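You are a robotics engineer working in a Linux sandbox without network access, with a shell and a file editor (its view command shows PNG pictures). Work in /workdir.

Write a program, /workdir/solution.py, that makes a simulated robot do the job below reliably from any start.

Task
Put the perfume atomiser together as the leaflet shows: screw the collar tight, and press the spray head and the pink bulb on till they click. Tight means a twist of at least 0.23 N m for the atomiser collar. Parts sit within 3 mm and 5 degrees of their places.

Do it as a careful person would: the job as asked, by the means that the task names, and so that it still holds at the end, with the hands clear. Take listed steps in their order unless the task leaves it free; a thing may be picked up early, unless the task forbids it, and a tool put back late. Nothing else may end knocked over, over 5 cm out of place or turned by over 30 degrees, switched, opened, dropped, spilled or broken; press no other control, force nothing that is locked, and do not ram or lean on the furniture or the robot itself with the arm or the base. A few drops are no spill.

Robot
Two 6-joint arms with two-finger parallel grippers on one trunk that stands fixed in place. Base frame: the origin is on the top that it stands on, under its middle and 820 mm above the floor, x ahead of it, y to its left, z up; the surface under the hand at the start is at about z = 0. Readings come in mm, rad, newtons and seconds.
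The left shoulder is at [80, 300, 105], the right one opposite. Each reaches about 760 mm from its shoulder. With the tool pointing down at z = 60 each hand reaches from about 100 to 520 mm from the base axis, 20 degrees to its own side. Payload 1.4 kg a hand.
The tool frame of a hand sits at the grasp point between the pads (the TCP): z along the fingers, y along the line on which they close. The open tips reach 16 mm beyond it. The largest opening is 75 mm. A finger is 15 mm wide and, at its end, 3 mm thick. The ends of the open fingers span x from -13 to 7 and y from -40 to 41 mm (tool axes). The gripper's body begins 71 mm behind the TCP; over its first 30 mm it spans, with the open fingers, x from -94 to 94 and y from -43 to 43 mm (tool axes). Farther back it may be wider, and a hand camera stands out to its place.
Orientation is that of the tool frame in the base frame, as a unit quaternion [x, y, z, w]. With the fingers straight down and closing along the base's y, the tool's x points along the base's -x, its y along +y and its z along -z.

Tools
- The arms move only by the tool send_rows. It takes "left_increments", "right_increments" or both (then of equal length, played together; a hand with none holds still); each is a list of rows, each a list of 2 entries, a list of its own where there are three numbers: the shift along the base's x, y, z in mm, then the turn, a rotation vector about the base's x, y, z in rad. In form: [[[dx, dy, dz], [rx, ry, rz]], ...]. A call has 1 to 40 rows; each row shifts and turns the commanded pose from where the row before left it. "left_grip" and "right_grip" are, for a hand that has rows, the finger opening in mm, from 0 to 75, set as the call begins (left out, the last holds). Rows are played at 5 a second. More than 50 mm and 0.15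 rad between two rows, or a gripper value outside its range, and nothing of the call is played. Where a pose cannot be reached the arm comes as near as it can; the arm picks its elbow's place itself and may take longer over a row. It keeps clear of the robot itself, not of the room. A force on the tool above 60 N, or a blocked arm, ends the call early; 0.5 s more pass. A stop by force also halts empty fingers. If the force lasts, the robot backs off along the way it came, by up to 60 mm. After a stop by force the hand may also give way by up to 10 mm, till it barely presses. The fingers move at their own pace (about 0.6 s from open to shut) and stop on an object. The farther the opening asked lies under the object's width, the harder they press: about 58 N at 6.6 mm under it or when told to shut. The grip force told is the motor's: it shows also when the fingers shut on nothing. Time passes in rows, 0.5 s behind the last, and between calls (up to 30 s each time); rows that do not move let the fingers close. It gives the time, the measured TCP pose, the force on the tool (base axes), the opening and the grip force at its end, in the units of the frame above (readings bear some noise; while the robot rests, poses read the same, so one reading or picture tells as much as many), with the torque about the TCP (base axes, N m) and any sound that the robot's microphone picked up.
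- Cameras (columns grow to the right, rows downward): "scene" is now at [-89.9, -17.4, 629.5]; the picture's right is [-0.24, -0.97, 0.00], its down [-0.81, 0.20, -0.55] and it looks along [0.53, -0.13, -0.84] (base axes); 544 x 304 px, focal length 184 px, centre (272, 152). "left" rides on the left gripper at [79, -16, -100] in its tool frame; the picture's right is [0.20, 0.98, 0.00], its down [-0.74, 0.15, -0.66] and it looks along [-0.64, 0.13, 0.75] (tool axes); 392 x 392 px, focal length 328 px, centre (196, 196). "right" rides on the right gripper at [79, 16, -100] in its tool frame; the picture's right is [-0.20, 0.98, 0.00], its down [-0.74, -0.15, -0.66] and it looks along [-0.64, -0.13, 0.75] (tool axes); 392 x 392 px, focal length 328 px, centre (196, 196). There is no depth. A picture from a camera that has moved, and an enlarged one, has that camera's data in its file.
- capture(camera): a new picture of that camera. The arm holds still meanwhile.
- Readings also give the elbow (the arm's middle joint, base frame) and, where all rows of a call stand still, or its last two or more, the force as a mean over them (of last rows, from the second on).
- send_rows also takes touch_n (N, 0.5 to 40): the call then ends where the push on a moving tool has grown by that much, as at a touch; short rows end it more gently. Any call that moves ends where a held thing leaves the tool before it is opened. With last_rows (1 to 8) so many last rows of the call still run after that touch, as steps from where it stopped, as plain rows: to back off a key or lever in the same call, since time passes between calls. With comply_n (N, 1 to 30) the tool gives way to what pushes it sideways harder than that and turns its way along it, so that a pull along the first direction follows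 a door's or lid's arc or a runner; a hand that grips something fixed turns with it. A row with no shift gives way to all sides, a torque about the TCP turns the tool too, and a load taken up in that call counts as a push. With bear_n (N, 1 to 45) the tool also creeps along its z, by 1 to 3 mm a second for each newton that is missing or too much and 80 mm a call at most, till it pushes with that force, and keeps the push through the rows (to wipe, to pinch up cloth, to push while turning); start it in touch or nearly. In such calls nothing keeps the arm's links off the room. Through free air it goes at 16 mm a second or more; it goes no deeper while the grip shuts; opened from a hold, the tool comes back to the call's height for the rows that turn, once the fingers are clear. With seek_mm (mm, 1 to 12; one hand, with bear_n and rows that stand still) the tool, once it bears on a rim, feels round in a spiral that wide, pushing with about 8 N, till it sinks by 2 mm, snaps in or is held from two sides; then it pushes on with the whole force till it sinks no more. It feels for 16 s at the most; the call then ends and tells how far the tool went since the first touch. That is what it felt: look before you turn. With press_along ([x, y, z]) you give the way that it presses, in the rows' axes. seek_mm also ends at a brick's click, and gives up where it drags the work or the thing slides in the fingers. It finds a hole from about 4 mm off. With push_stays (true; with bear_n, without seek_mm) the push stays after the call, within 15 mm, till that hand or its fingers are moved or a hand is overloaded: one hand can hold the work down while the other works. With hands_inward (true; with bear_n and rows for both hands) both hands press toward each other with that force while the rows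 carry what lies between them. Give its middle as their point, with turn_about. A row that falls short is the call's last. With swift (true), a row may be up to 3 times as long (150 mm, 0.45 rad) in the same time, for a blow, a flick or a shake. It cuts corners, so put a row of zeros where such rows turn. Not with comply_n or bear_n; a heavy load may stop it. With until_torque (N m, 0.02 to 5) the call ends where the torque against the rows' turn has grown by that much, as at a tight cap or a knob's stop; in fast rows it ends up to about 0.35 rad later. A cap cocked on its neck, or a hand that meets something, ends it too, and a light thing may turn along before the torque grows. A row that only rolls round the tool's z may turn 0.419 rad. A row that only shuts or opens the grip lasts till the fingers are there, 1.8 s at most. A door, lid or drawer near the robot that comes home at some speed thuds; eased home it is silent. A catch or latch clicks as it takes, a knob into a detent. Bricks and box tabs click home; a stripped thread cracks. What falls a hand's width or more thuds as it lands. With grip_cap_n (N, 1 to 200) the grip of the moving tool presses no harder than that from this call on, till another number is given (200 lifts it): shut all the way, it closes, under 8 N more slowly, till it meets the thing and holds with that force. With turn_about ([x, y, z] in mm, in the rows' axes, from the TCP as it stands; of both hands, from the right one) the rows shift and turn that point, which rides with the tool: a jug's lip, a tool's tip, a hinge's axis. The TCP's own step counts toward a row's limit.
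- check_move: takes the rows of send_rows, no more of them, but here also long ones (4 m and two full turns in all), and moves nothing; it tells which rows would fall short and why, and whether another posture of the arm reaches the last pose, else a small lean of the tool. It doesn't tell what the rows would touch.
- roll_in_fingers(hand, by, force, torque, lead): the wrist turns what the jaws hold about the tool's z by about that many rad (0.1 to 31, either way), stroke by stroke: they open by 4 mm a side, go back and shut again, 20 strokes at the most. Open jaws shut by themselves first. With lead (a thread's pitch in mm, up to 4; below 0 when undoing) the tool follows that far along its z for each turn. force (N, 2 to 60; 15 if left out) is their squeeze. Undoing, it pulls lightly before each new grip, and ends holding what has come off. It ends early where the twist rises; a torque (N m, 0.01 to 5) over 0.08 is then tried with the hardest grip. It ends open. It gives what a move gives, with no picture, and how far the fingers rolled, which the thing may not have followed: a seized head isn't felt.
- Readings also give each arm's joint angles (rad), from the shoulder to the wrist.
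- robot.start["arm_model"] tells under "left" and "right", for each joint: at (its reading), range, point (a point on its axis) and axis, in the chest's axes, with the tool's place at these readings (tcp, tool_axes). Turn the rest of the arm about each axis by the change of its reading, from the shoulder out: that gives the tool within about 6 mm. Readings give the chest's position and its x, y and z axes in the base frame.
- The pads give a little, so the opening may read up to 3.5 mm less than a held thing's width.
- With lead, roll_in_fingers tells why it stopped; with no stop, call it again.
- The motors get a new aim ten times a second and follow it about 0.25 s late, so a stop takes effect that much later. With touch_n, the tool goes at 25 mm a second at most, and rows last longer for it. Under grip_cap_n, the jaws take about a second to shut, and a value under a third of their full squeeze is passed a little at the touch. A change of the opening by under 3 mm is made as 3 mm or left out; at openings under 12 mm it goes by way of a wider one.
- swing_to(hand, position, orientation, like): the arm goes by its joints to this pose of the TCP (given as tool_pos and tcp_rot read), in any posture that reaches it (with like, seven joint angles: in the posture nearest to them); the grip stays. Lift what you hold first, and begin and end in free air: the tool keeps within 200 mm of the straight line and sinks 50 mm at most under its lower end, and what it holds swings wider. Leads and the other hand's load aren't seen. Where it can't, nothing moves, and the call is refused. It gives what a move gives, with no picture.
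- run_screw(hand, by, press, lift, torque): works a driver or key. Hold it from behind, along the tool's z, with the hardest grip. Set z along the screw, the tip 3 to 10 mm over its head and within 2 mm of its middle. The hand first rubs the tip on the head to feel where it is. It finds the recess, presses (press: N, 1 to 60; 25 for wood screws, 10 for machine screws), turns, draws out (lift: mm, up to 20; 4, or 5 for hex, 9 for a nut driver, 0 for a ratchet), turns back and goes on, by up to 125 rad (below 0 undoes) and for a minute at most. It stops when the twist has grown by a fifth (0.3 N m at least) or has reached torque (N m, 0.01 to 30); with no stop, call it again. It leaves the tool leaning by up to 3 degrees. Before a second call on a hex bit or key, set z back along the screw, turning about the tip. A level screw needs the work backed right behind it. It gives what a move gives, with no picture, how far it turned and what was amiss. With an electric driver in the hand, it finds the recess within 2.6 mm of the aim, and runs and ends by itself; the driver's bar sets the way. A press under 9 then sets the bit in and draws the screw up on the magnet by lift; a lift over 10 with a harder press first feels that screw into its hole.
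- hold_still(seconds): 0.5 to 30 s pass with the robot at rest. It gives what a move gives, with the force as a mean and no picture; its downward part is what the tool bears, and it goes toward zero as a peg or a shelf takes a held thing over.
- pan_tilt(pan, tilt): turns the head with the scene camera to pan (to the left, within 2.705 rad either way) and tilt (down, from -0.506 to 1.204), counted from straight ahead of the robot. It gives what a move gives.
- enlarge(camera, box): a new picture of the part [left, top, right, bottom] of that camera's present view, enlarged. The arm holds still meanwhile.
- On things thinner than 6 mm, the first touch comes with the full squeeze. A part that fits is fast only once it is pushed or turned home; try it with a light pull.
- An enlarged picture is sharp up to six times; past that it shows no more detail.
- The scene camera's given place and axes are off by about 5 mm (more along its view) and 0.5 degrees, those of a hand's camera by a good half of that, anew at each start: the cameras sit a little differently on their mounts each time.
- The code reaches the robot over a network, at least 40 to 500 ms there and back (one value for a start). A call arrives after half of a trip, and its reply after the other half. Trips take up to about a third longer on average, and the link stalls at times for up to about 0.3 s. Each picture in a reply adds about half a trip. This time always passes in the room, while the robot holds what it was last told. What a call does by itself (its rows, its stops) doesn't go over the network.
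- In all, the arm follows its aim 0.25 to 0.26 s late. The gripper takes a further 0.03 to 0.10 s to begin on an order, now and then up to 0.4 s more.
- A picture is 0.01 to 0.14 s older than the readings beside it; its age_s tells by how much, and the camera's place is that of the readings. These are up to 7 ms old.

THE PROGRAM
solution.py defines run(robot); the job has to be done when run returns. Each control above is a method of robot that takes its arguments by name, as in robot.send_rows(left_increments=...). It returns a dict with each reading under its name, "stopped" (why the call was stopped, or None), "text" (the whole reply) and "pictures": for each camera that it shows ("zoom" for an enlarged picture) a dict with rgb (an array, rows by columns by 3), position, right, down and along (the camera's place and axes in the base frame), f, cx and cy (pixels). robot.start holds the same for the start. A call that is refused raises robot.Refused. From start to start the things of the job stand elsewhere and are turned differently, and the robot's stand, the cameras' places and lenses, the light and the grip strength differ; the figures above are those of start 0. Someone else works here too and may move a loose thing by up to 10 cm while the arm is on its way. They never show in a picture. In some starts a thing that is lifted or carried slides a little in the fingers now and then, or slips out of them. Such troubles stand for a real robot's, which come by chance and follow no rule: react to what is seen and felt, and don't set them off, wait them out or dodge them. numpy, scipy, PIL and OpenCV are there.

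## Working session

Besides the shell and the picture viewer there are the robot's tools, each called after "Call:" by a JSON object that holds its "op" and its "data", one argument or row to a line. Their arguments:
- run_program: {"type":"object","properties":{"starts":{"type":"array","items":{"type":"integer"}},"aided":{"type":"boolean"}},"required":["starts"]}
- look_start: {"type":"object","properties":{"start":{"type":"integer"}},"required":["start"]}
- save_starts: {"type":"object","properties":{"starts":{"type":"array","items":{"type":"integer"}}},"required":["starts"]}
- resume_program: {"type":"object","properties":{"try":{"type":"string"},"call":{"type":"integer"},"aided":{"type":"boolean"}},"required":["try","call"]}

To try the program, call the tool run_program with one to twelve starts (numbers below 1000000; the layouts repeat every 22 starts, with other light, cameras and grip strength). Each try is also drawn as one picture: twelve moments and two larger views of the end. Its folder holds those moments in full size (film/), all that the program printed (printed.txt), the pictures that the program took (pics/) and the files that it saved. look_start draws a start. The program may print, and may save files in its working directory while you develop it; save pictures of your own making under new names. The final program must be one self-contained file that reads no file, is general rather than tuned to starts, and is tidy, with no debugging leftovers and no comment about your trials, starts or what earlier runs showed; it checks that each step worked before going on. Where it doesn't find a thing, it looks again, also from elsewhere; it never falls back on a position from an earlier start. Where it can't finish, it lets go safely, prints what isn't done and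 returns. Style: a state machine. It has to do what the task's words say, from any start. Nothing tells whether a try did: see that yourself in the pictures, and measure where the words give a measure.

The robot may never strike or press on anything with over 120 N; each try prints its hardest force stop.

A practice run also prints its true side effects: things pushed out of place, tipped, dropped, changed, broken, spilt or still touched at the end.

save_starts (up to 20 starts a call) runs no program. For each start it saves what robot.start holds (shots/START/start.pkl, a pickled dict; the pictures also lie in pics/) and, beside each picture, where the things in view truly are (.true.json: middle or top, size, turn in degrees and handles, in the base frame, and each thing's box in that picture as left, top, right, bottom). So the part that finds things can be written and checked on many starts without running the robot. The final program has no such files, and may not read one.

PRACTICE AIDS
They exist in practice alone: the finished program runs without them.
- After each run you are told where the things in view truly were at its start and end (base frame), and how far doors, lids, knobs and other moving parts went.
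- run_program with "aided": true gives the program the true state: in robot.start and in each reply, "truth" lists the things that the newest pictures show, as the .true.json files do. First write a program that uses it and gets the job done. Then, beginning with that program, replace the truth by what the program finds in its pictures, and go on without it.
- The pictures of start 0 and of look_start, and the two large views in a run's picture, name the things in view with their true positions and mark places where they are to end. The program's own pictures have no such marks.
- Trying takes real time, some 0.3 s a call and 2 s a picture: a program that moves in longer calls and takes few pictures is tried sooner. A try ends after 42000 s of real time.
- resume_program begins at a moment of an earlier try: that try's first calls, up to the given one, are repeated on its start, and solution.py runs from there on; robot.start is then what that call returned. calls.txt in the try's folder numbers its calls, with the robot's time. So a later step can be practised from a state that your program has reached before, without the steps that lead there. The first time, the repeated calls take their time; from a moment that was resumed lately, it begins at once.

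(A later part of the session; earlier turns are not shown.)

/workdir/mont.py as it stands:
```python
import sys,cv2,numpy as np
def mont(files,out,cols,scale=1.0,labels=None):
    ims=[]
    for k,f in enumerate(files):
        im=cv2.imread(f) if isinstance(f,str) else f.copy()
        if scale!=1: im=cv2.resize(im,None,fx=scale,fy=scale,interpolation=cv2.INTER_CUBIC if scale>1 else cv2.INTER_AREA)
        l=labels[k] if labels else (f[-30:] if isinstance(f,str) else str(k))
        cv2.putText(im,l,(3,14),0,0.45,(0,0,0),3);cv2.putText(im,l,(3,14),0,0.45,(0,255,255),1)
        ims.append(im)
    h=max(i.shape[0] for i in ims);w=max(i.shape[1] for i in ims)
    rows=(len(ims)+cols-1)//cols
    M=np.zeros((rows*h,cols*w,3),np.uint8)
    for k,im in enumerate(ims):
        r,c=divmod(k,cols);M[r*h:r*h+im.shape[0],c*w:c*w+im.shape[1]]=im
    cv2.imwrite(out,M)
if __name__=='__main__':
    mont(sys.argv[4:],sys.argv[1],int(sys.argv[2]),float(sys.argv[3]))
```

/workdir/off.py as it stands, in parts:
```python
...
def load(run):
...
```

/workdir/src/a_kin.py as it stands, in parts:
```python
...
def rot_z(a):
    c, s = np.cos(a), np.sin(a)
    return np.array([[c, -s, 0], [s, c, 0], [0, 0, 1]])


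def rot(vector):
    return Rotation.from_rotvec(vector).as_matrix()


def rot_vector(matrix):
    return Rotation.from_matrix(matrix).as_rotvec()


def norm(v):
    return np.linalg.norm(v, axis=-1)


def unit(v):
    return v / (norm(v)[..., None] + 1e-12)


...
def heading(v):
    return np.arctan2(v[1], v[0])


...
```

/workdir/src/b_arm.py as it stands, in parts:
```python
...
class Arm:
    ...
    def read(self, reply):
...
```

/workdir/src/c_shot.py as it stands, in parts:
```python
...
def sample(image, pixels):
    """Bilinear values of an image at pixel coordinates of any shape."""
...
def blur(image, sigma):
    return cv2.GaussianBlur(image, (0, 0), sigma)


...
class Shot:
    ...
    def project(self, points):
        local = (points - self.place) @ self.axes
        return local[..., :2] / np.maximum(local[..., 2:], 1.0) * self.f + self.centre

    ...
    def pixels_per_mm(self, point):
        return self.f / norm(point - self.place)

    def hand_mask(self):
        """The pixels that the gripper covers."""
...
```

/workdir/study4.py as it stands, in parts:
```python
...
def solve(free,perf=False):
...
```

Call:
{"op": "run_program", "data": {
  "starts": [1,3,4,5,14,17],
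  "aided": true
}}

```text
start 1: the program ran to its end; ended at 187 s after 75 calls; force stops 0; side effects: none; picture: runs/012_start1/film.png
truly, at the start (base frame, mm): cut glass flacon middle [269.0, -51.0, 39.0], turned -136.0 degrees; atomiser collar middle [374.0, -251.0, 10.0], turned -177.0 degrees; atomiser bulb middle [300.0, -358.0, 38.0], turned -90.0 degrees; hair dryer switch middle [365.0, 291.0, 40.0], turned to -0.0 degrees (shut 0.0, open 50.0); hot roller middle [372.0, 348.0, 22.0], turned 90.0 degrees; hair dryer middle [348.0, 258.0, 28.0], turned -90.0 degrees; roller heater lid middle [537.0, 244.0, 94.0], turned to -0.0 degrees (shut 0.0, open 95.0); nail lamp button middle [561.0, -246.0, 101.0], slid to -0.0 (shut 0.0, open 3.0); roller heater switch middle [468.0, 169.0, 21.0], turned to -0.0 degrees (shut 0.0, open 50.0); atomiser parts board middle [306.0, -210.0, 27.0], turned -90.0 degrees; roller heater middle [538.0, 244.0, 27.0], turned -90.0 degrees; cleaner start button middle [445.0, 439.0, 17.0], slid to -0.0 (shut 0.0, open 3.0); nail lamp middle [541.0, -191.0, 45.0], turned -90.0 degrees; curling wand cord middle [557.0, -417.0, 41.0]; toothbrush charger middle [567.0, -371.0, 9.0], turned -90.0 degrees; hair dryer cord middle [584.0, 391.0, 48.0]
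truly, at the end (base frame, mm): cut glass flacon middle [269.0, -51.0, 39.0], turned -136.0 degrees; atomiser collar middle [374.0, -251.0, 10.0], turned -177.0 degrees; spray head middle [267.0, -290.0, 26.0], turned -90.0 degrees; atomiser bulb middle [300.0, -358.0, 38.0], turned -90.0 degrees; hair dryer switch middle [365.0, 291.0, 40.0], turned to -0.0 degrees (shut 0.0, open 50.0); hot roller middle [372.0, 348.0, 22.0], turned 90.0 degrees; hair dryer middle [348.0, 258.0, 28.0], turned -90.0 degrees; roller heater lid middle [537.0, 244.0, 94.0], turned to -0.0 degrees (shut 0.0, open 95.0); atomiser parts board middle [306.0, -210.0, 27.0], turned -90.0 degrees; roller heater switch middle [468.0, 169.0, 21.0], turned to -0.0 degrees (shut 0.0, open 50.0); roller heater middle [538.0, 244.0, 27.0], turned -90.0 degrees; cleaner start button middle [445.0, 439.0, 17.0], slid to -0.0 (shut 0.0, open 3.0); hair dryer cord middle [584.0, 391.0, 48.0]; curling wand middle [299.0, -603.0, 11.0], turned -90.0 degrees; ultrasonic cleaner lid middle [517.0, 489.0, 92.0], turned to -0.0 degrees (shut 0.0, open 100.0); ultrasonic cleaner middle [512.0, 489.0, 40.0], turned -90.0 degrees
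truly, parts that move: hair dryer switch turns from 0 (shut) to 50 (open) degrees: -0 at the start, -0 to -0 on the way, -0 at the end; roller heater lid turns from 0 (shut) to 95 (open) degrees: -0 at the start, -0 to -0 on the way, -0 at the end; nail lamp button slides from 0 (shut) to 3 (open) mm: -0 at the start, -0 to -0 on the way, -0 at the end; roller heater switch turns from 0 (shut) to 50 (open) degrees: -0 at the start, -0 to -0 on the way, -0 at the end; cleaner start button slides from 0 (shut) to 3 (open) mm: -0 at the start, -0 to -0 on the way, -0 at the end; ultrasonic cleaner lid turns from 0 (shut) to 100 (open) degrees: -0 at the start, -0 to -0 on the way, -0 at the end; curling wand switch turns from 0 (shut) to 50 (open) degrees: -0 at the start, -0 to -0 on the way, -0 at the end; wax heat dial turns from 0 (shut) to 140 (open) degrees: 0 at the start, 0 to 0 on the way, 0 at the end

start 3: the program ran to its end; ended at 190 s after 76 calls; force stops 0; side effects: none; picture: runs/012_start3/film.png
truly, at the start (base frame, mm): cut glass flacon middle [288.0, -25.0, 41.0], turned -153.0 degrees; atomiser collar middle [227.0, -268.0, 16.0], turned 90.0 degrees; spray head middle [257.0, -318.0, 32.0], turned -97.0 degrees; atomiser bulb middle [282.0, -388.0, 44.0], turned -97.0 degrees; hair dryer switch middle [380.0, 267.0, 46.0], turned to -0.0 degrees (shut 0.0, open 50.0); hot roller middle [391.0, 323.0, 29.0], turned 86.0 degrees; hair dryer middle [361.0, 235.0, 35.0], turned -94.0 degrees; nail lamp button middle [537.0, -283.0, 108.0], slid to -0.0 (shut 0.0, open 3.0); atomiser parts board middle [304.0, -244.0, 33.0], turned -97.0 degrees; cleaner start button middle [471.0, 408.0, 24.0], slid to -0.0 (shut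 0.0, open 3.0); roller heater lid middle [548.0, 208.0, 100.0], turned to -0.0 degrees (shut 0.0, open 95.0); nail lamp middle [520.0, -226.0, 51.0], turned -94.0 degrees; roller heater middle [549.0, 208.0, 34.0], turned -94.0 degrees; toothbrush charger middle [533.0, -408.0, 16.0], turned -94.0 degrees; curling wand cord middle [520.0, -453.0, 48.0]; hair dryer cord middle [606.0, 350.0, 54.0]
truly, at the end (base frame, mm): cut glass flacon middle [288.0, -25.0, 41.0], turned -153.0 degrees; atomiser collar middle [227.0, -268.0, 16.0], turned 90.0 degrees; spray head middle [257.0, -318.0, 32.0], turned -97.0 degrees; atomiser bulb middle [282.0, -388.0, 44.0], turned -97.0 degrees; hair dryer switch middle [380.0, 267.0, 46.0], turned to -0.0 degrees (shut 0.0, open 50.0); hot roller middle [391.0, 323.0, 29.0], turned 86.0 degrees; hair dryer middle [361.0, 235.0, 35.0], turned -94.0 degrees; atomiser parts board middle [304.0, -244.0, 33.0], turned -97.0 degrees; cleaner start button middle [471.0, 408.0, 24.0], slid to -0.0 (shut 0.0, open 3.0); roller heater lid middle [548.0, 208.0, 100.0], turned to -0.0 degrees (shut 0.0, open 95.0); roller heater middle [549.0, 208.0, 34.0], turned -94.0 degrees; curling wand middle [249.0, -619.0, 17.0], turned -94.0 degrees; hair dryer cord middle [606.0, 350.0, 54.0]; ultrasonic cleaner middle [542.0, 454.0, 46.0], turned -94.0 degrees; curling wand cord middle [520.0, -453.0, 48.0]; toothbrush charger middle [533.0, -408.0, 16.0], turned -94.0 degrees
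truly, parts that move: hair dryer switch turns from 0 (shut) to 50 (open) degrees: -0 at the start, -0 to -0 on the way, -0 at the end; nail lamp button slides from 0 (shut) to 3 (open) mm: -0 at the start, -0 to -0 on the way, -0 at the end; cleaner start button slides from 0 (shut) to 3 (open) mm: -0 at the start, -0 to -0 on the way, -0 at the end; roller heater lid turns from 0 (shut) to 95 (open) degrees: -0 at the start, -0 to -0 on the way, -0 at the end; curling wand switch turns from 0 (shut) to 50 (open) degrees: -0 at the start, -0 to -0 on the way, -0 at the end; roller heater switch turns from 0 (shut) to 50 (open) degrees: -0 at the start, -0 to -0 on the way, -0 at the end; wax heat dial turns from 0 (shut) to 140 (open) degrees: 0 at the start, 0 to 0 on the way, 0 at the end; ultrasonic cleaner lid turns from 0 (shut) to 100 (open) degrees: -0 at the start, -0 to -0 on the way, -0 at the end

start 4: the program ran to its end; ended at 66 s after 33 calls; force stops 0; side effects: none; picture: runs/012_start4/film.png
truly, at the start (base frame, mm): cut glass flacon middle [291.0, -146.0, 49.0], turned -153.0 degrees; atomiser collar middle [370.0, 58.0, 17.0], turned -150.0 degrees; atomiser bulb middle [379.0, -271.0, 47.0], turned -76.0 degrees; roller heater switch middle [422.0, 276.0, 27.0], turned to -0.0 degrees (shut 0.0, open 50.0); roller heater lid middle [476.0, 363.0, 100.0], turned to -0.0 degrees (shut 0.0, open 95.0); roller heater middle [477.0, 363.0, 34.0], turned -79.0 degrees; rechargeable cell middle [476.0, -397.0, 7.0], turned -59.0 degrees; hair dryer middle [288.0, 342.0, 34.0], turned -79.0 degrees; hot roller middle [295.0, 435.0, 29.0], turned 101.0 degrees; curling wand middle [396.0, -513.0, 17.0], turned -79.0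 degrees; wax warmer middle [510.0, 140.0, 36.0], turned -79.0 degrees; atomiser parts board middle [346.0, -116.0, 36.0], turned -76.0 degrees; curling wand cord middle [616.0, -284.0, 48.0]; wax warmer cord middle [623.0, 234.0, 82.0]; sprung minus contact middle [600.0, -383.0, 23.0], slid to -0.0 (shut 0.0, open 4.0); roller heater cord middle [578.0, 458.0, 80.0]
truly, at the end (base frame, mm): cut glass flacon middle [291.0, -146.0, 49.0], turned -153.0 degrees; dip tube middle [350.0, -22.0, 56.0], turned -76.0 degrees; sealing ring middle [293.0, -36.0, 20.0], turned -76.0 degrees; atomiser collar middle [370.0, 58.0, 17.0], turned -150.0 degrees; spray head middle [326.0, -209.0, 34.0], turned -76.0 degrees; atomiser bulb middle [379.0, -271.0, 47.0], turned -76.0 degrees; roller heater switch middle [422.0, 276.0, 27.0], turned to -0.0 degrees (shut 0.0, open 50.0); roller heater lid middle [476.0, 363.0, 100.0], turned to -0.0 degrees (shut 0.0, open 95.0); roller heater middle [477.0, 363.0, 34.0], turned -79.0 degrees; hair dryer middle [288.0, 342.0, 34.0], turned -79.0 degrees; wax heat dial middle [423.0, 123.0, 39.0], turned to 0.0 degrees (shut 0.0, open 140.0); hot roller middle [295.0, 435.0, 29.0], turned 101.0 degrees; wax warmer middle [510.0, 140.0, 36.0], turned -79.0 degrees; wax warmer cord middle [623.0, 234.0, 82.0]; roller heater cord middle [578.0, 458.0, 80.0]; hair dryer cord middle [496.0, 515.0, 54.0]
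truly, parts that move: roller heater switch turns from 0 (shut) to 50 (open) degrees: -0 at the start, -0 to -0 on the way, -0 at the end; roller heater lid turns from 0 (shut) to 95 (open) degrees: -0 at the start, -0 to -0 on the way, -0 at the end; sprung minus contact slides from 0 (shut) to 4 (open) mm: -0 at the start, -0 to -0 on the way, -0 at the end; curling wand switch turns from 0 (shut) to 50 (open) degrees: -0 at the start, -0 to -0 on the way, -0 at the end; wax heat dial turns from 0 (shut) to 140 (open) degrees: 0 at the start, 0 to 0 on the way, 0 at the end; hair dryer switch turns from 0 (shut) to 50 (open) degrees: -0 at the start, -0 to -0 on the way, -0 at the end
Traceback (most recent call last):
  File "solution.py", line 737, in run
    try: dev(rec)
         ~~~^^^^^
  File "solution.py", line 785, in dev
    travel(arm, room, *forward(q + arm.offsets))
    ~~~~~~^^^^^^^^^^^^^^^^^^^^^^^^^^^^^^^^^^^^^^
  File "solution.py", line 635, in travel
    raise Trouble("no free way for the hand")
<run_path>.Trouble: no free way for the hand

start 5: the program ran to its end; ended at 195 s after 89 calls; force stops 0; side effects: none; picture: runs/012_start5/film.png
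truly, at the start (base frame, mm): cut glass flacon middle [285.0, -150.0, 35.0], turned -9.0 degrees; dip tube middle [335.0, -83.0, 42.0], turned -97.0 degrees; atomiser collar middle [352.0, 22.0, 5.0], turned -142.0 degrees; atomiser bulb middle [279.0, -298.0, 34.0], turned -97.0 degrees; hair dryer switch middle [397.0, 359.0, 38.0], turned to -0.0 degrees (shut 0.0, open 50.0); hair dryer middle [378.0, 327.0, 27.0], turned -95.0 degrees; hot roller middle [409.0, 415.0, 21.0], turned 85.0 degrees; curling wand cord middle [526.0, -364.0, 40.0]; roller heater lid middle [565.0, 297.0, 92.0], turned to -0.0 degrees (shut 0.0, open 95.0); toothbrush charger middle [540.0, -318.0, 8.0], turned -95.0 degrees; rechargeable cell middle [360.0, -435.0, -1.0], turned -75.0 degrees; roller heater middle [565.0, 297.0, 26.0], turned -95.0 degrees; atomiser parts board middle [302.0, -160.0, 24.0], turned -97.0 degrees; sprung minus contact middle [483.0, -454.0, 15.0], slid to -0.0 (shut 0.0, open 4.0); curling wand switch middle [255.0, -425.0, 35.0], turned to -0.0 degrees (shut 0.0, open 50.0); battery charger middle [496.0, -455.0, 5.0], turned -95.0 degrees
truly, at the end (base frame, mm): cut glass flacon middle [285.0, -150.0, 35.0], turned -9.0 degrees; dip tube middle [335.0, -83.0, 42.0], turned -97.0 degrees; atomiser collar middle [352.0, 22.0, 5.0], turned -142.0 degrees; spray head middle [256.0, -230.0, 22.0], turned -97.0 degrees; atomiser bulb middle [279.0, -298.0, 34.0], turned -97.0 degrees; hair dryer switch middle [397.0, 359.0, 38.0], turned to -0.0 degrees (shut 0.0, open 50.0); hair dryer middle [378.0, 327.0, 27.0], turned -95.0 degrees; curling wand switch middle [255.0, -425.0, 35.0], turned to -0.0 degrees (shut 0.0, open 50.0); atomiser parts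 board middle [302.0, -160.0, 24.0], turned -97.0 degrees; hot roller middle [409.0, 415.0, 21.0], turned 85.0 degrees; roller heater lid middle [565.0, 297.0, 92.0], turned to -0.0 degrees (shut 0.0, open 95.0); rechargeable cell middle [360.0, -435.0, -1.0], turned -75.0 degrees; roller heater middle [565.0, 297.0, 26.0], turned -95.0 degrees; curling wand middle [252.0, -525.0, 9.0], turned -95.0 degrees; wax heat dial middle [449.0, 81.0, 31.0], turned to 0.0 degrees (shut 0.0, open 140.0); curling wand cord middle [526.0, -364.0, 40.0]
truly, parts that move: hair dryer switch turns from 0 (shut) to 50 (open) degrees: -0 at the start, -0 to -0 on the way, -0 at the end; roller heater lid turns from 0 (shut) to 95 (open) degrees: -0 at the start, -0 to -0 on the way, -0 at the end; sprung minus contact slides from 0 (shut) to 4 (open) mm: -0 at the start, -0 to -0 on the way, -0 at the end; curling wand switch turns from 0 (shut) to 50 (open) degrees: -0 at the start, -0 to -0 on the way, -0 at the end; wax heat dial turns from 0 (shut) to 140 (open) degrees: 0 at the start, 0 to 0 on the way, 0 at the end; ultrasonic cleaner lid turns from 0 (shut) to 100 (open) degrees: -0 at the start, -0 to -0 on the way, -0 at the end; roller heater switch turns from 0 (shut) to 50 (open) degrees: -0 at the start, -0 to -0 on the way, -0 at the end; nail lamp button slides from 0 (shut) to 3 (open) mm: -0 at the start, -0 to -0 on the way, -0 at the end

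start 14: the program ran to its end; ended at 55 s after 30 calls; force stops 0; side effects: none; picture: runs/012_start14/film.png
truly, at the start (base frame, mm): cut glass flacon middle [383.0, -100.0, 36.0], turned 161.0 degrees; atomiser collar middle [370.0, -187.0, 9.0], turned -75.0 degrees; spray head middle [313.0, -203.0, 24.0], turned -75.0 degrees; atomiser bulb middle [360.0, -256.0, 35.0], turned -75.0 degrees; roller heater switch middle [422.0, 275.0, 21.0], turned to -0.0 degrees (shut 0.0, open 50.0); roller heater lid middle [477.0, 362.0, 94.0], turned to -0.0 degrees (shut 0.0, open 95.0); roller heater middle [478.0, 362.0, 27.0], turned -80.0 degrees; rechargeable cell middle [467.0, -398.0, 1.0], turned -60.0 degrees; hair dryer middle [288.0, 343.0, 28.0], turned -80.0 degrees; wax heat dial middle [421.0, 123.0, 32.0], turned to 0.0 degrees (shut 0.0, open 140.0); wax warmer middle [508.0, 138.0, 30.0], turned -80.0 degrees; curling wand middle [386.0, -513.0, 11.0], turned -80.0 degrees; atomiser parts board middle [328.0, -121.0, 25.0], turned -75.0 degrees; curling wand cord middle [609.0, -287.0, 41.0]; wax warmer cord middle [622.0, 231.0, 76.0]; sprung minus contact middle [591.0, -385.0, 16.0], slid to -0.0 (shut 0.0, open 4.0)
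truly, at the end (base frame, mm): cut glass flacon middle [383.0, -100.0, 36.0], turned 161.0 degrees; sealing ring middle [279.0, -52.0, 11.0], turned -75.0 degrees; atomiser collar middle [370.0, -187.0, 9.0], turned -75.0 degrees; spray head middle [313.0, -203.0, 24.0], turned -75.0 degrees; atomiser bulb middle [360.0, -256.0, 35.0], turned -75.0 degrees; roller heater switch middle [422.0, 275.0, 21.0], turned to -0.0 degrees (shut 0.0, open 50.0); roller heater lid middle [477.0, 362.0, 94.0], turned to -0.0 degrees (shut 0.0, open 95.0); roller heater middle [478.0, 362.0, 27.0], turned -80.0 degrees; hair dryer middle [288.0, 343.0, 28.0], turned -80.0 degrees; wax heat dial middle [421.0, 123.0, 32.0], turned to 0.0 degrees (shut 0.0, open 140.0); atomiser parts board middle [328.0, -121.0, 25.0], turned -75.0 degrees; wax warmer middle [508.0, 138.0, 30.0], turned -80.0 degrees; wax warmer cord middle [622.0, 231.0, 76.0]; roller heater cord middle [580.0, 456.0, 74.0]; hair dryer cord middle [499.0, 514.0, 48.0]; wax warmer plug middle [637.0, 223.0, 252.0], turned -80.0 degrees
truly, parts that move: roller heater switch turns from 0 (shut) to 50 (open) degrees: -0 at the start, -0 to -0 on the way, -0 at the end; roller heater lid turns from 0 (shut) to 95 (open) degrees: -0 at the start, -0 to -0 on the way, -0 at the end; wax heat dial turns from 0 (shut) to 140 (open) degrees: 0 at the start, 0 to 0 on the way, 0 at the end; sprung minus contact slides from 0 (shut) to 4 (open) mm: -0 at the start, -0 to -0 on the way, -0 at the end; curling wand switch turns from 0 (shut) to 50 (open) degrees: -0 at the start, -0 to -0 on the way, -0 at the end; nail lamp button slides from 0 (shut) to 3 (open) mm: -0 at the start, -0 to -0 on the way, -0 at the end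; hair dryer switch turns from 0 (shut) to 50 (open) degrees: -0 at the start, -0 to -0 on the way, -0 at the end
Traceback (most recent call last):
  File "solution.py", line 737, in run
    try: dev(rec)
         ~~~^^^^^
  File "solution.py", line 785, in dev
    travel(arm, room, *forward(q + arm.offsets))
    ~~~~~~^^^^^^^^^^^^^^^^^^^^^^^^^^^^^^^^^^^^^^
  File "solution.py", line 635, in travel
    raise Trouble("no free way for the hand")
<run_path>.Trouble: no free way for the hand

start 17: the program ran to its end; ended at 79 s after 33 calls; force stops 0; side effects: none; picture: runs/012_start17/film.png
truly, at the start (base frame, mm): cut glass flacon middle [280.0, -99.0, 39.0], turned 1.0 degrees; atomiser collar middle [270.0, -336.0, 12.0], turned -98.0 degrees; atomiser bulb middle [233.0, -395.0, 38.0], turned -98.0 degrees; hot roller middle [361.0, 308.0, 25.0], turned 87.0 degrees; nail lamp button middle [513.0, -297.0, 104.0], slid to -0.0 (shut 0.0, open 3.0); cleaner start button middle [440.0, 394.0, 20.0], slid to -0.0 (shut 0.0, open 3.0); hair dryer middle [331.0, 219.0, 31.0], turned -93.0 degrees; nail lamp middle [496.0, -241.0, 48.0], turned -93.0 degrees; roller heater lid middle [519.0, 194.0, 97.0], turned to -0.0 degrees (shut 0.0, open 95.0); ultrasonic cleaner lid middle [514.0, 439.0, 94.0], turned to -0.0 degrees (shut 0.0, open 100.0); roller heater middle [520.0, 194.0, 30.0], turned -93.0 degrees; atomiser parts board middle [257.0, -258.0, 28.0], turned -98.0 degrees; hair dryer cord middle [575.0, 337.0, 51.0]; ultrasonic cleaner middle [510.0, 440.0, 43.0], turned -93.0 degrees; toothbrush charger middle [511.0, -422.0, 12.0], turned -93.0 degrees; curling wand cord middle [498.0, -468.0, 44.0]
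truly, at the end (base frame, mm): cut glass flacon middle [280.0, -99.0, 39.0], turned 1.0 degrees; sealing ring middle [241.0, -176.0, 14.0], turned -98.0 degrees; atomiser collar middle [270.0, -336.0, 12.0], turned -98.0 degrees; spray head middle [211.0, -327.0, 27.0], turned -98.0 degrees; atomiser bulb middle [233.0, -395.0, 38.0], turned -98.0 degrees; hot roller middle [361.0, 308.0, 25.0], turned 87.0 degrees; cleaner start button middle [440.0, 394.0, 20.0], slid to -0.0 (shut 0.0, open 3.0); hair dryer middle [331.0, 219.0, 31.0], turned -93.0 degrees; roller heater lid middle [519.0, 194.0, 97.0], turned to -0.0 degrees (shut 0.0, open 95.0); ultrasonic cleaner lid middle [514.0, 439.0, 94.0], turned to -0.0 degrees (shut 0.0, open 100.0); roller heater middle [520.0, 194.0, 30.0], turned -93.0 degrees; hair dryer cord middle [575.0, 337.0, 51.0]; roller heater switch middle [445.0, 123.0, 23.0], turned to -0.0 degrees (shut 0.0, open 50.0); ultrasonic cleaner middle [510.0, 440.0, 43.0], turned -93.0 degrees; roller heater cord middle [640.0, 262.0, 77.0]; atomiser parts board middle [257.0, -258.0, 28.0], turned -98.0 degrees
truly, parts that move: nail lamp button slides from 0 (shut) to 3 (open) mm: -0 at the start, -0 to -0 on the way, -0 at the end; cleaner start button slides from 0 (shut) to 3 (open) mm: -0 at the start, -0 to -0 on the way, -0 at the end; roller heater lid turns from 0 (shut) to 95 (open) degrees: -0 at the start, -0 to -0 on the way, -0 at the end; ultrasonic cleaner lid turns from 0 (shut) to 100 (open) degrees: -0 at the start, -0 to -0 on the way, -0 at the end; roller heater switch turns from 0 (shut) to 50 (open) degrees: -0 at the start, -0 to -0 on the way, -0 at the end; wide middle drawer slides from 0 (shut) to 240 (open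) mm: 32.1 at the start, 32.1 to 32.1 on the way, 32.1 at the end; wax heat dial turns from 0 (shut) to 140 (open) degrees: 0 at the start, 0 to 0 on the way, 0 at the end; curling wand switch turns from 0 (shut) to 50 (open) degrees: -0 at the start, -0 to -0 on the way, -0 at the end

    return all(self.play(commands[i:i + 40], **options) for i in range(0, len(commands), 40))
               ~~~~~~~~~^^^^^^^^^^^^^^^^^^^^^^^^^^^^^^^
  File "solution.py", line 197, in play
    reply = self.robot.send_rows(right_increments=rows, **options)
  File "solution.py", line 718, in g
    r = f(**k); s.log.append((name, k, r)); return r
           ~~~~~~~~~~~~^^
Refused: row 2 steps farther than a row can; nothing moved
```

```bash
cd /workdir && for s in 1 3 5; do cat runs/012_start$s/say.txt | cut -c1-220; done; tail -30 runs/012_start17/say.txt | grep -E "line|\[" | head -12; cat > show.py <<'E'
from off import *
from mont import mont
import sys
def bgr(s): return np.clip(s.rgb,0,255).astype(np.uint8)[...,::-1].copy()
if __name__=='__main__':
    arm,shots,truth,L,keep=load(sys.argv[1])
    sel=[s for s in shots if any(s.tag.startswith(t) for t in sys.argv[2].split(','))]
    mont([cv2.rotate(bgr(s),cv2.ROTATE_180) for s in sel],'v/a.png',int(sys.argv[3]),float(sys.argv[4]),['%d %s'%(s.call,s.tag) for s in sel])
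E
python3 show.py 012_start3 flacon,neck,tube,ring,collar,head,bulb 6 0.7
```

```text
[26] borders [3, 3, 3, 3, 2, 2, 2, 0, 2, 2, 2, 3, 2]
[26] cal1 [ 324.76 -203.67   -2.77] -89.63 1.01 0.41 [ -0.01   0.27  -5.52 -75.19 -48.39 -47.28] [ 0.15 -1.49  1.31] [3.24 1.97 0.86]
[28] tip 1 [204.34 170.  ]
[30] tip -1 [185.12 177.  ]
[32] tip 1 [204.13 170.  ]
[34] tip -1 None
[36] tip -1 [184.98 178.  ]
[75] t 186.60
[26] borders [3, 4, 3, 3, 2, 2, 2, 3, 2, 3, 3, 3, 2]
[26] cal1 [ 301.08 -237.86    4.35] -96.08 0.99 0.37 [ -0.01   6.84   2.75   4.52 -58.43 -50.01] [ 0.07  1.83 -2.55] [-3.28  0.05 -0.91]
[28] tip 1 [195.99 162.  ]
[31] tip -1 [178.09 164.  ]
[33] tip 1 [196.14 162.  ]
[35] tip -1 [177.82 165.  ]
[76] t 190.00
[26] borders [3, 2, 1, 3, 3, 2, 3, 2, 3, 3, 2, 0, 4]
[26] cal1 [ 298.74 -154.62   -1.66] -96.82 0.94 0.42 [ -0.     4.01   2.22  -1.22 -32.3   22.27] [-0.87  0.25 -6.57] [4.47 0.89 1.49]
[28] tip 1 None
[30] tip 1 None
[32] tip 1 None
[34] tip -1 None
[36] tip -1 None
[38] tip -1 None
[41] tip 1 None
[43] tip 1 None
[46] tip 1 [201.98 175.  ]
[48] tip -1 [191.11 177.  ]
[89] t 194.40
[31] tip -1 [180.74 169.  ]
[32] Traceback (most recent call last):
  File "solution.py", line 737, in run
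  File "solution.py", line 785, in dev
  File "solution.py", line 634, in travel
    return arm.run(path[1:])
  File "solution.py", line 242, in run
  File "solution.py", line 217, in follow
    return all(self.play(commands[i:i + 40], **options) for i in range(0, len(commands), 40))
  File "solution.py", line 217, in <genexpr>
    return all(self.play(commands[i:i + 40], **options) for i in range(0, len(commands), 40))
  File "solution.py", line 197, in play
```

View /workdir/v/a.png

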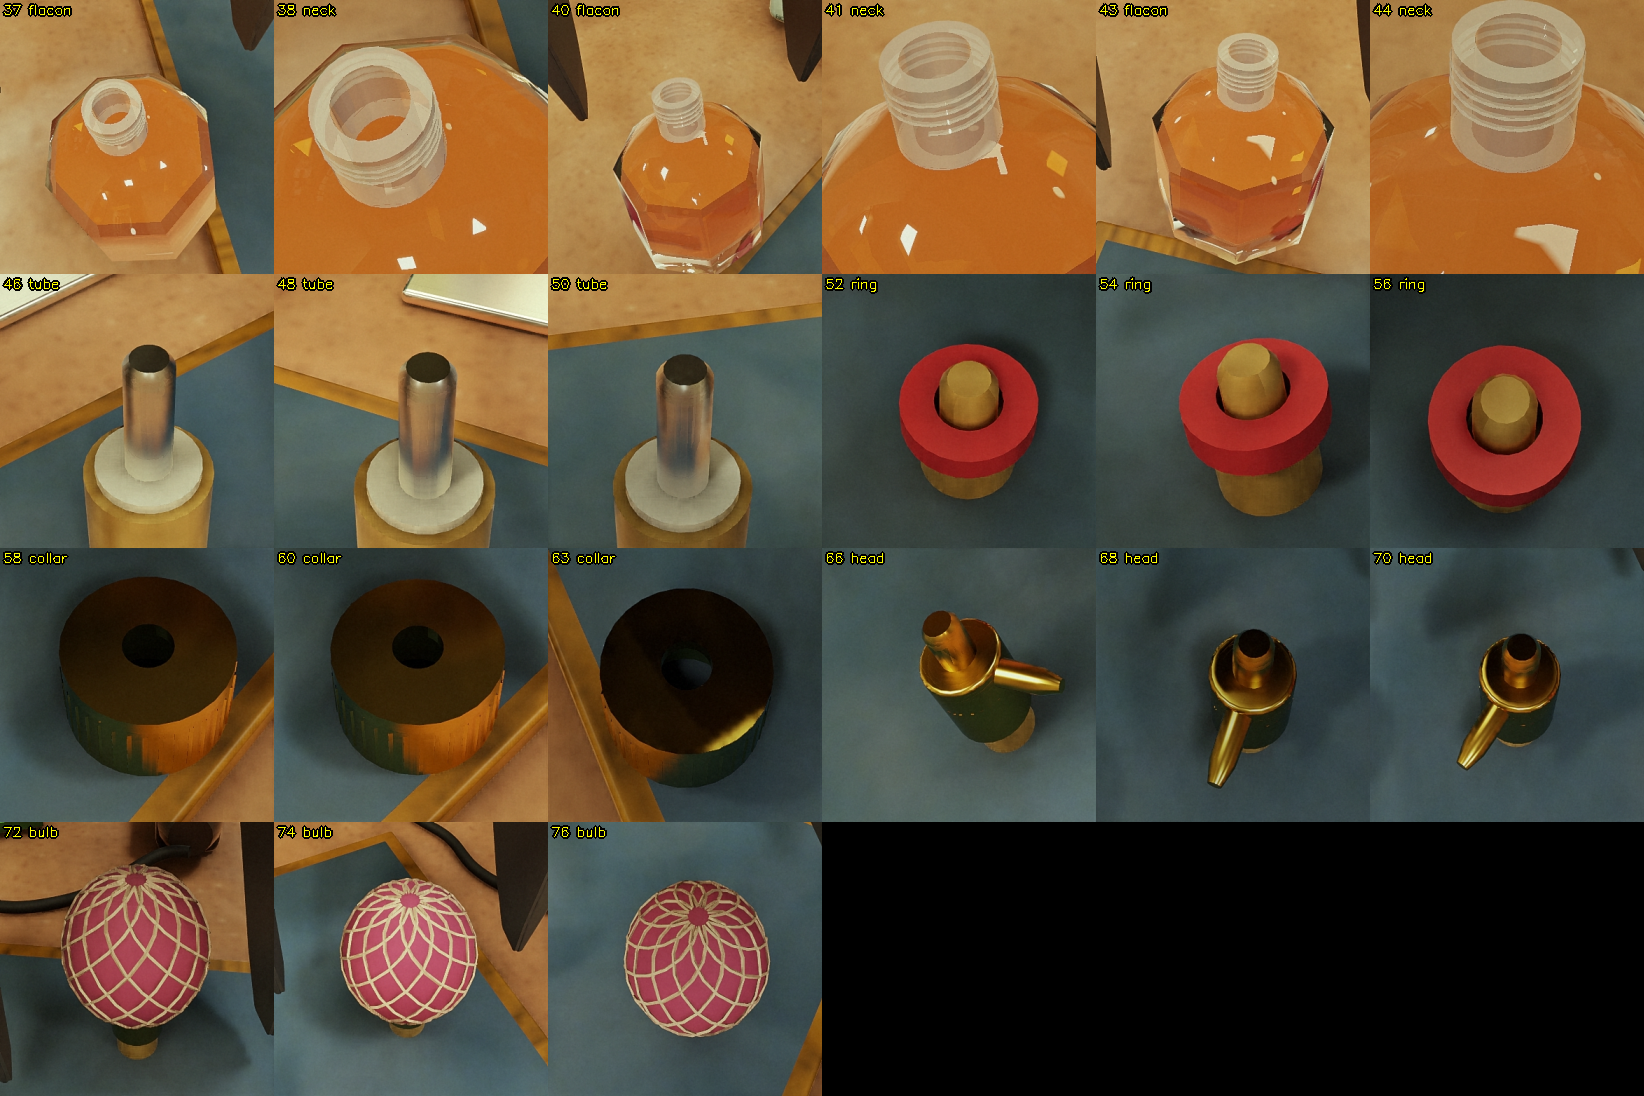

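```bash
cd /workdir && cat > src/e_shape.py <<'E'


# ------------------------------------------------------------------ shapes

class Lathe:
    """A solid of revolution. Each profile row holds radius, height, and whether that rim shows as an edge."""

    def __init__(self, profile, origin=(0, 0, 0), axes=np.eye(3), holes=(), flanks=True):
        self.radii, self.heights, marks = np.array(profile, float).T
        self.rims = [(r, z) for r, z, mark in zip(self.radii, self.heights, marks) if mark] + list(holes)
        self.origin, self.axes, self.flanks = np.array(origin, float), axes, flanks

    def covers(self, points):
        x, y, z = np.moveaxis((points - self.origin) @ self.axes, -1, 0)
        radius = np.interp(z, self.heights, self.radii)
        return (np.hypot(x, y) < radius - 0.12) & (z > self.heights[0] + 0.05) & (z < self.heights[-1] - 0.05)

    def edges(self, eye, spacing):
        """Points and directions of the rims and of the outline as seen from the eye."""
        eye = (eye - self.origin) @ self.axes
        points, directions = [np.zeros((0, 3))], [np.zeros((0, 3))]
        for r, z in self.rims:
            a = np.linspace(0, 2 * np.pi, int(6 * r / spacing) + 6, endpoint=False)
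            points.append(np.c_[r * np.cos(a), r * np.sin(a), np.full_like(a, z)])
            directions.append(np.c_[-np.sin(a), np.cos(a), 0 * a])
        for r0, r1, z0, z1 in zip(self.radii, self.radii[1:], self.heights, self.heights[1:]):
            if not self.flanks or z1 - z0 < 0.5:
                continue
            cosine = (r0 + (r1 - r0) * (eye[2] - z0) / (z1 - z0)) / max(norm(eye[:2]), 1e-6)
            count = int(np.hypot(r1 - r0, z1 - z0) / spacing + 0.7)
            for a in heading(eye) + np.arccos(np.clip(cosine, -1, 1)) * np.array([1, -1]) if abs(cosine) < 1 else ():
                start, end = rot_z(a) @ [r0, 0, z0], rot_z(a) @ [r1, 0, z1]
                points.append(start + (end - start) * (np.arange(count)[:, None] + 0.5) / max(count, 1))
                directions.append(np.tile(unit(end - start), (count, 1)))
        return self.origin + np.vstack(points) @ self.axes.T, np.vstack(directions) @ self.axes.T


class Thing:
    """A part: its shape, the pose of its foot, and how uncertain that pose is."""

    def __init__(self, shape, scale, p, R=np.eye(3), spread=(2.0, 2.0, 1.0, 0.02, 0.02, 0.0)):
        self.shape, self.scale = shape, scale
        self.p, self.R, self.spread = np.array(p, float), R, np.array(spread, float)

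    def point(self, height):
        return self.p + self.axis * height * self.scale

    @property
    def axis(self):
        return self.R[:, 2]

    def changed(self, step):
        return Thing(self.shape, self.scale, self.p + step[:3], rot(step[3:]) @ self.R, self.spread)

    def to_room(self, points):
        return self.p + self.scale * points @ self.R.T

    def hides(self, points, eye):
        """Which points of the room this thing hides from the eye."""
        points, eye = (points - self.p) @ self.R / self.scale, (eye - self.p) @ self.R / self.scale
        way = points[:, None] + unit(eye - points)[:, None] * np.geomspace(0.4, 90, 40)[:, None]
        return np.any([lathe.covers(way).any(1) for lathe in self.shape], axis=0)

    def edges(self, shot, others=(), spacing=0.8):
        """Points and directions, in the room, of the edges that show in a picture."""
        eye = (shot.place - self.p) @ self.R / self.scale
        pieces = [lathe.edges(eye, max(spacing, 2.5 / shot.pixels_per_mm(self.p))) for lathe in self.shape]
        points = self.to_room(np.vstack([piece[0] for piece in pieces]))
        directions = np.vstack([piece[1] for piece in pieces]) @ self.R.T
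        pixels = shot.project(points)
        shows = (pixels.min(1) > 3) & ((shot.size - pixels).min(1) > 3) & ~shot.behind_fingers(points)
        for thing in (self, *others):
            shows &= ~thing.hides(points, shot.place)
        return points[shows], directions[shows]


# ------------------------------------------------------------ edge matching

def gradients(shot, sigma):
    """The picture's structure as three channels (xx, xy, yy), with strong edges levelled off."""
    if sigma not in shot.cache:
        image = blur(np.log(shot.rgb + 20), sigma)
        gx, gy = cv2.Sobel(image, -1, 1, 0) / 8, cv2.Sobel(image, -1, 0, 1) / 8
        tensor = cv2.merge([(gx * gx).sum(2), (gx * gy).sum(2), (gy * gy).sum(2)])
        power = tensor[..., 0] + tensor[..., 2]
        shot.cache[sigma] = tensor / (power + (0.035 / sigma) ** 2 + 3 * np.median(power))[..., None]
    return shot.cache[sigma]


def normals_of(shot, points, directions):
    along = unit(shot.project(points + 0.1 * directions) - shot.project(points))
    return np.stack([-along[..., 1], along[..., 0]], -1)


def edge_score(shot, pixels, normals, sigma):
    """How clearly the picture has an edge across each normal: near 1 if so, near 0 or below if not."""
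    xx, xy, yy = np.moveaxis(sample(gradients(shot, sigma), pixels), -1, 0)
    nx, ny = normals[..., 0], normals[..., 1]
    inside = (pixels.min(-1) > 0) & ((shot.size - pixels).min(-1) > 0)
    return ((xx - yy) * (nx * nx - ny * ny) + 4 * xy * nx * ny) * inside


def best_shift(thing, shots, reach, step, others=()):
    """The thing shifted along the level to where its edges match the pictures best."""
    steps = np.arange(-reach, reach + step / 2, step)
    shifts = np.array([[x, y, 0] for x in steps for y in steps if np.hypot(x, y) <= reach])
    total = np.zeros(len(shifts))
    for shot in shots:
        points, directions = thing.edges(shot, others, 1.5)
        sigma = max(1.0, round(0.45 * step * shot.pixels_per_mm(thing.p)))
        pixels = shot.project(points + shifts[:, None])
        total += edge_score(shot, pixels, normals_of(shot, points, directions), sigma).sum(1) / (len(points) + 10)
    return thing.changed(np.r_[shifts[total.argmax()], 0, 0, 0])


def edge_offsets(shot, pixels, normals, reach):
    """For each pixel, how far along its normal the most fitting edge lies, and how clear that edge is."""
    if "soft" not in shot.cache:
        shot.cache["soft"] = blur(np.sqrt(shot.rgb + 5), 1.0)
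    steps = np.arange(-np.ceil(reach) - 1, np.ceil(reach) + 1.1, 0.5)
    line = pixels[:, None] + steps[:, None] * normals[:, None]
    side = normals[:, None, ::-1] * [1.5, -1.5]
    colours = sum(sample(shot.cache["soft"], line + k * side) for k in (-1, 0, 1)) / 3
    slope, steps = norm(colours[:, 2:] - colours[:, :-2]), steps[1:-1]
    peak = (slope[:, 1:-1] >= slope[:, :-2]) & (slope[:, 1:-1] > slope[:, 2:])
    clear = slope[:, 1:-1] ** 2 / (slope[:, 1:-1] ** 2 + 0.2 ** 2) * peak
    clear *= np.clip(edge_score(shot, line[:, 2:-2], normals[:, None], 1.0) * 2, 0, 1)
    best = (clear * np.exp(-0.7 * (steps[1:-1] / reach) ** 2)).argmax(1)
    rows = np.arange(len(best))
    before, at, after = slope[rows, best], slope[rows, best + 1], slope[rows, best + 2]
    return steps[best + 1] + 0.25 * (after - before) / np.maximum(2 * at - before - after, 1e-3), clear[rows, best]


def refine(thing, shots, others=(), start=None):
    """Fits a thing's pose to the edges in pictures. Returns it with the share of its edges that were found."""
    now, moved = thing, np.zeros(6)
    if start is not None:
        now, moved = start, np.r_[start.p - thing.p, rot_vector(start.R @ thing.R.T)]
    weight = 1 / np.maximum(thing.spread, 1e-4) ** 2
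    for reach in (1.2, 0.9, 0.6, 0.5, 0.4, 0.4):
        normal, right, found = np.diag(weight), -weight * moved, []
        for shot in shots:
            points, directions = now.edges(shot, others)
            if len(points) < 8:
                continue
            zoom = shot.pixels_per_mm(now.p)
            pixels, normals = shot.project(points), normals_of(shot, points, directions)
            offsets, clear = edge_offsets(shot, pixels, normals, max(2.0, reach * zoom))
            motions = [e + 0 * points for e in np.eye(3)] + [np.cross(e, points - now.p) for e in np.eye(3)]
            rows = np.array([((shot.project(points + 1e-3 * m) - pixels) * normals).sum(1) for m in motions]).T / 1e-3
            noise = 0.5 + 0.2 * reach * zoom
            trust = clear / (1 + (offsets / noise) ** 2) / noise ** 2 * min(1.0, 25 / len(points))
            normal += rows.T @ (rows * trust[:, None])
            right += rows.T @ (offsets * trust)
            found.append(np.mean((clear > 0.3) & (np.abs(offsets) < 0.7 + 0.2 * zoom)))
        step = np.linalg.solve(normal, right)
        now, moved = now.changed(step), moved + step
    return now, float(np.mean(found or [0.0]))
E
python3 - <<'E'
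s=open('/workdir/src/c_shot.py').read()
s+='''
    def behind_fingers(self, points):
        """Which points of the room the gripper hides."""
        eye, local = (self.place - self.tcp) @ self.tool, (points - self.tcp) @ self.tool
        between = np.abs(local[:, 1]) < self.opening / 2 + 2
        open_sight = between & (abs(eye[1]) < self.opening / 2) & (local[:, 2] > -55)
        return (sample(self.hand_mask(), self.project(points)) > 0) & ~open_sight & (local[:, 0] < 8)
'''
open('/workdir/src/c_shot.py','w').write(s)
E
cd /workdir && python3 - <<'E'
from off import *
for r in('012_start1','012_start3','012_start5','012_start4'):
    arm,shots,truth,L,keep=load(r)
    for n in ["atomiser parts board","cut glass flacon","dip tube","sealing ring","atomiser collar","spray head","atomiser bulb"]:
        if n in truth: t=truth[n];print(r,n,t['size'],t['foot_top_z'],t.get('tilt'))
E
python3 show.py 012_start1 flacon,neck,tube,ring,collar,head,bulb 6 0.7
```

```text
012_start1 atomiser parts board [380.0, 190.0, 70.0] [-8.0, 63.0] 0
012_start1 cut glass flacon [59.0, 59.0, 78.0] [0.0, 79.0] 0
012_start1 dip tube [18.0, 18.0, 84.0] [4.0, 89.0] 0
012_start1 sealing ring [18.0, 18.0, 4.0] [10.0, 14.0] 0
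012_start1 atomiser collar [32.0, 32.0, 19.0] [0.0, 19.0] 0
012_start1 spray head [18.0, 31.0, 31.0] [10.0, 41.0] 0
012_start1 atomiser bulb [38.0, 38.0, 55.0] [10.0, 66.0] 0
012_start3 atomiser parts board [374.0, 187.0, 69.0] [-1.0, 68.0] 0
012_start3 cut glass flacon [58.0, 58.0, 77.0] [-4.0, 86.0] 10
012_start3 dip tube [18.0, 18.0, 83.0] [11.0, 93.0] 0
012_start3 sealing ring [18.0, 18.0, 4.0] [17.0, 21.0] 0
012_start3 atomiser collar [32.0, 32.0, 19.0] [7.0, 25.0] 0
012_start3 spray head [18.0, 31.0, 31.0] [17.0, 47.0] 0
012_start3 atomiser bulb [37.0, 37.0, 55.0] [17.0, 71.0] 0
012_start5 atomiser parts board [358.0, 179.0, 66.0] [-9.0, 57.0] 0
012_start5 cut glass flacon [56.0, 56.0, 73.0] [-2.0, 72.0] 0
012_start5 dip tube [17.0, 17.0, 79.0] [2.0, 81.0] 0
012_start5 sealing ring [17.0, 17.0, 4.0] [8.0, 12.0] 0
012_start5 atomiser collar [30.0, 30.0, 18.0] [-12.0, 22.0] 23
012_start5 spray head [17.0, 29.0, 29.0] [8.0, 37.0] 0
012_start5 atomiser bulb [36.0, 36.0, 52.0] [8.0, 60.0] 0
012_start4 atomiser parts board [407.0, 203.0, 75.0] [-1.0, 73.0] 0
012_start4 cut glass flacon [63.0, 63.0, 83.0] [7.0, 91.0] 0
012_start4 dip tube [19.0, 19.0, 90.0] [11.0, 101.0] 0
012_start4 sealing ring [19.0, 19.0, 4.0] [18.0, 22.0] 0
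012_start4 atomiser collar [34.0, 34.0, 20.0] [7.0, 27.0] 0
012_start4 spray head [19.0, 33.0, 33.0] [18.0, 51.0] 0
012_start4 atomiser bulb [41.0, 41.0, 59.0] [18.0, 77.0] 0
```

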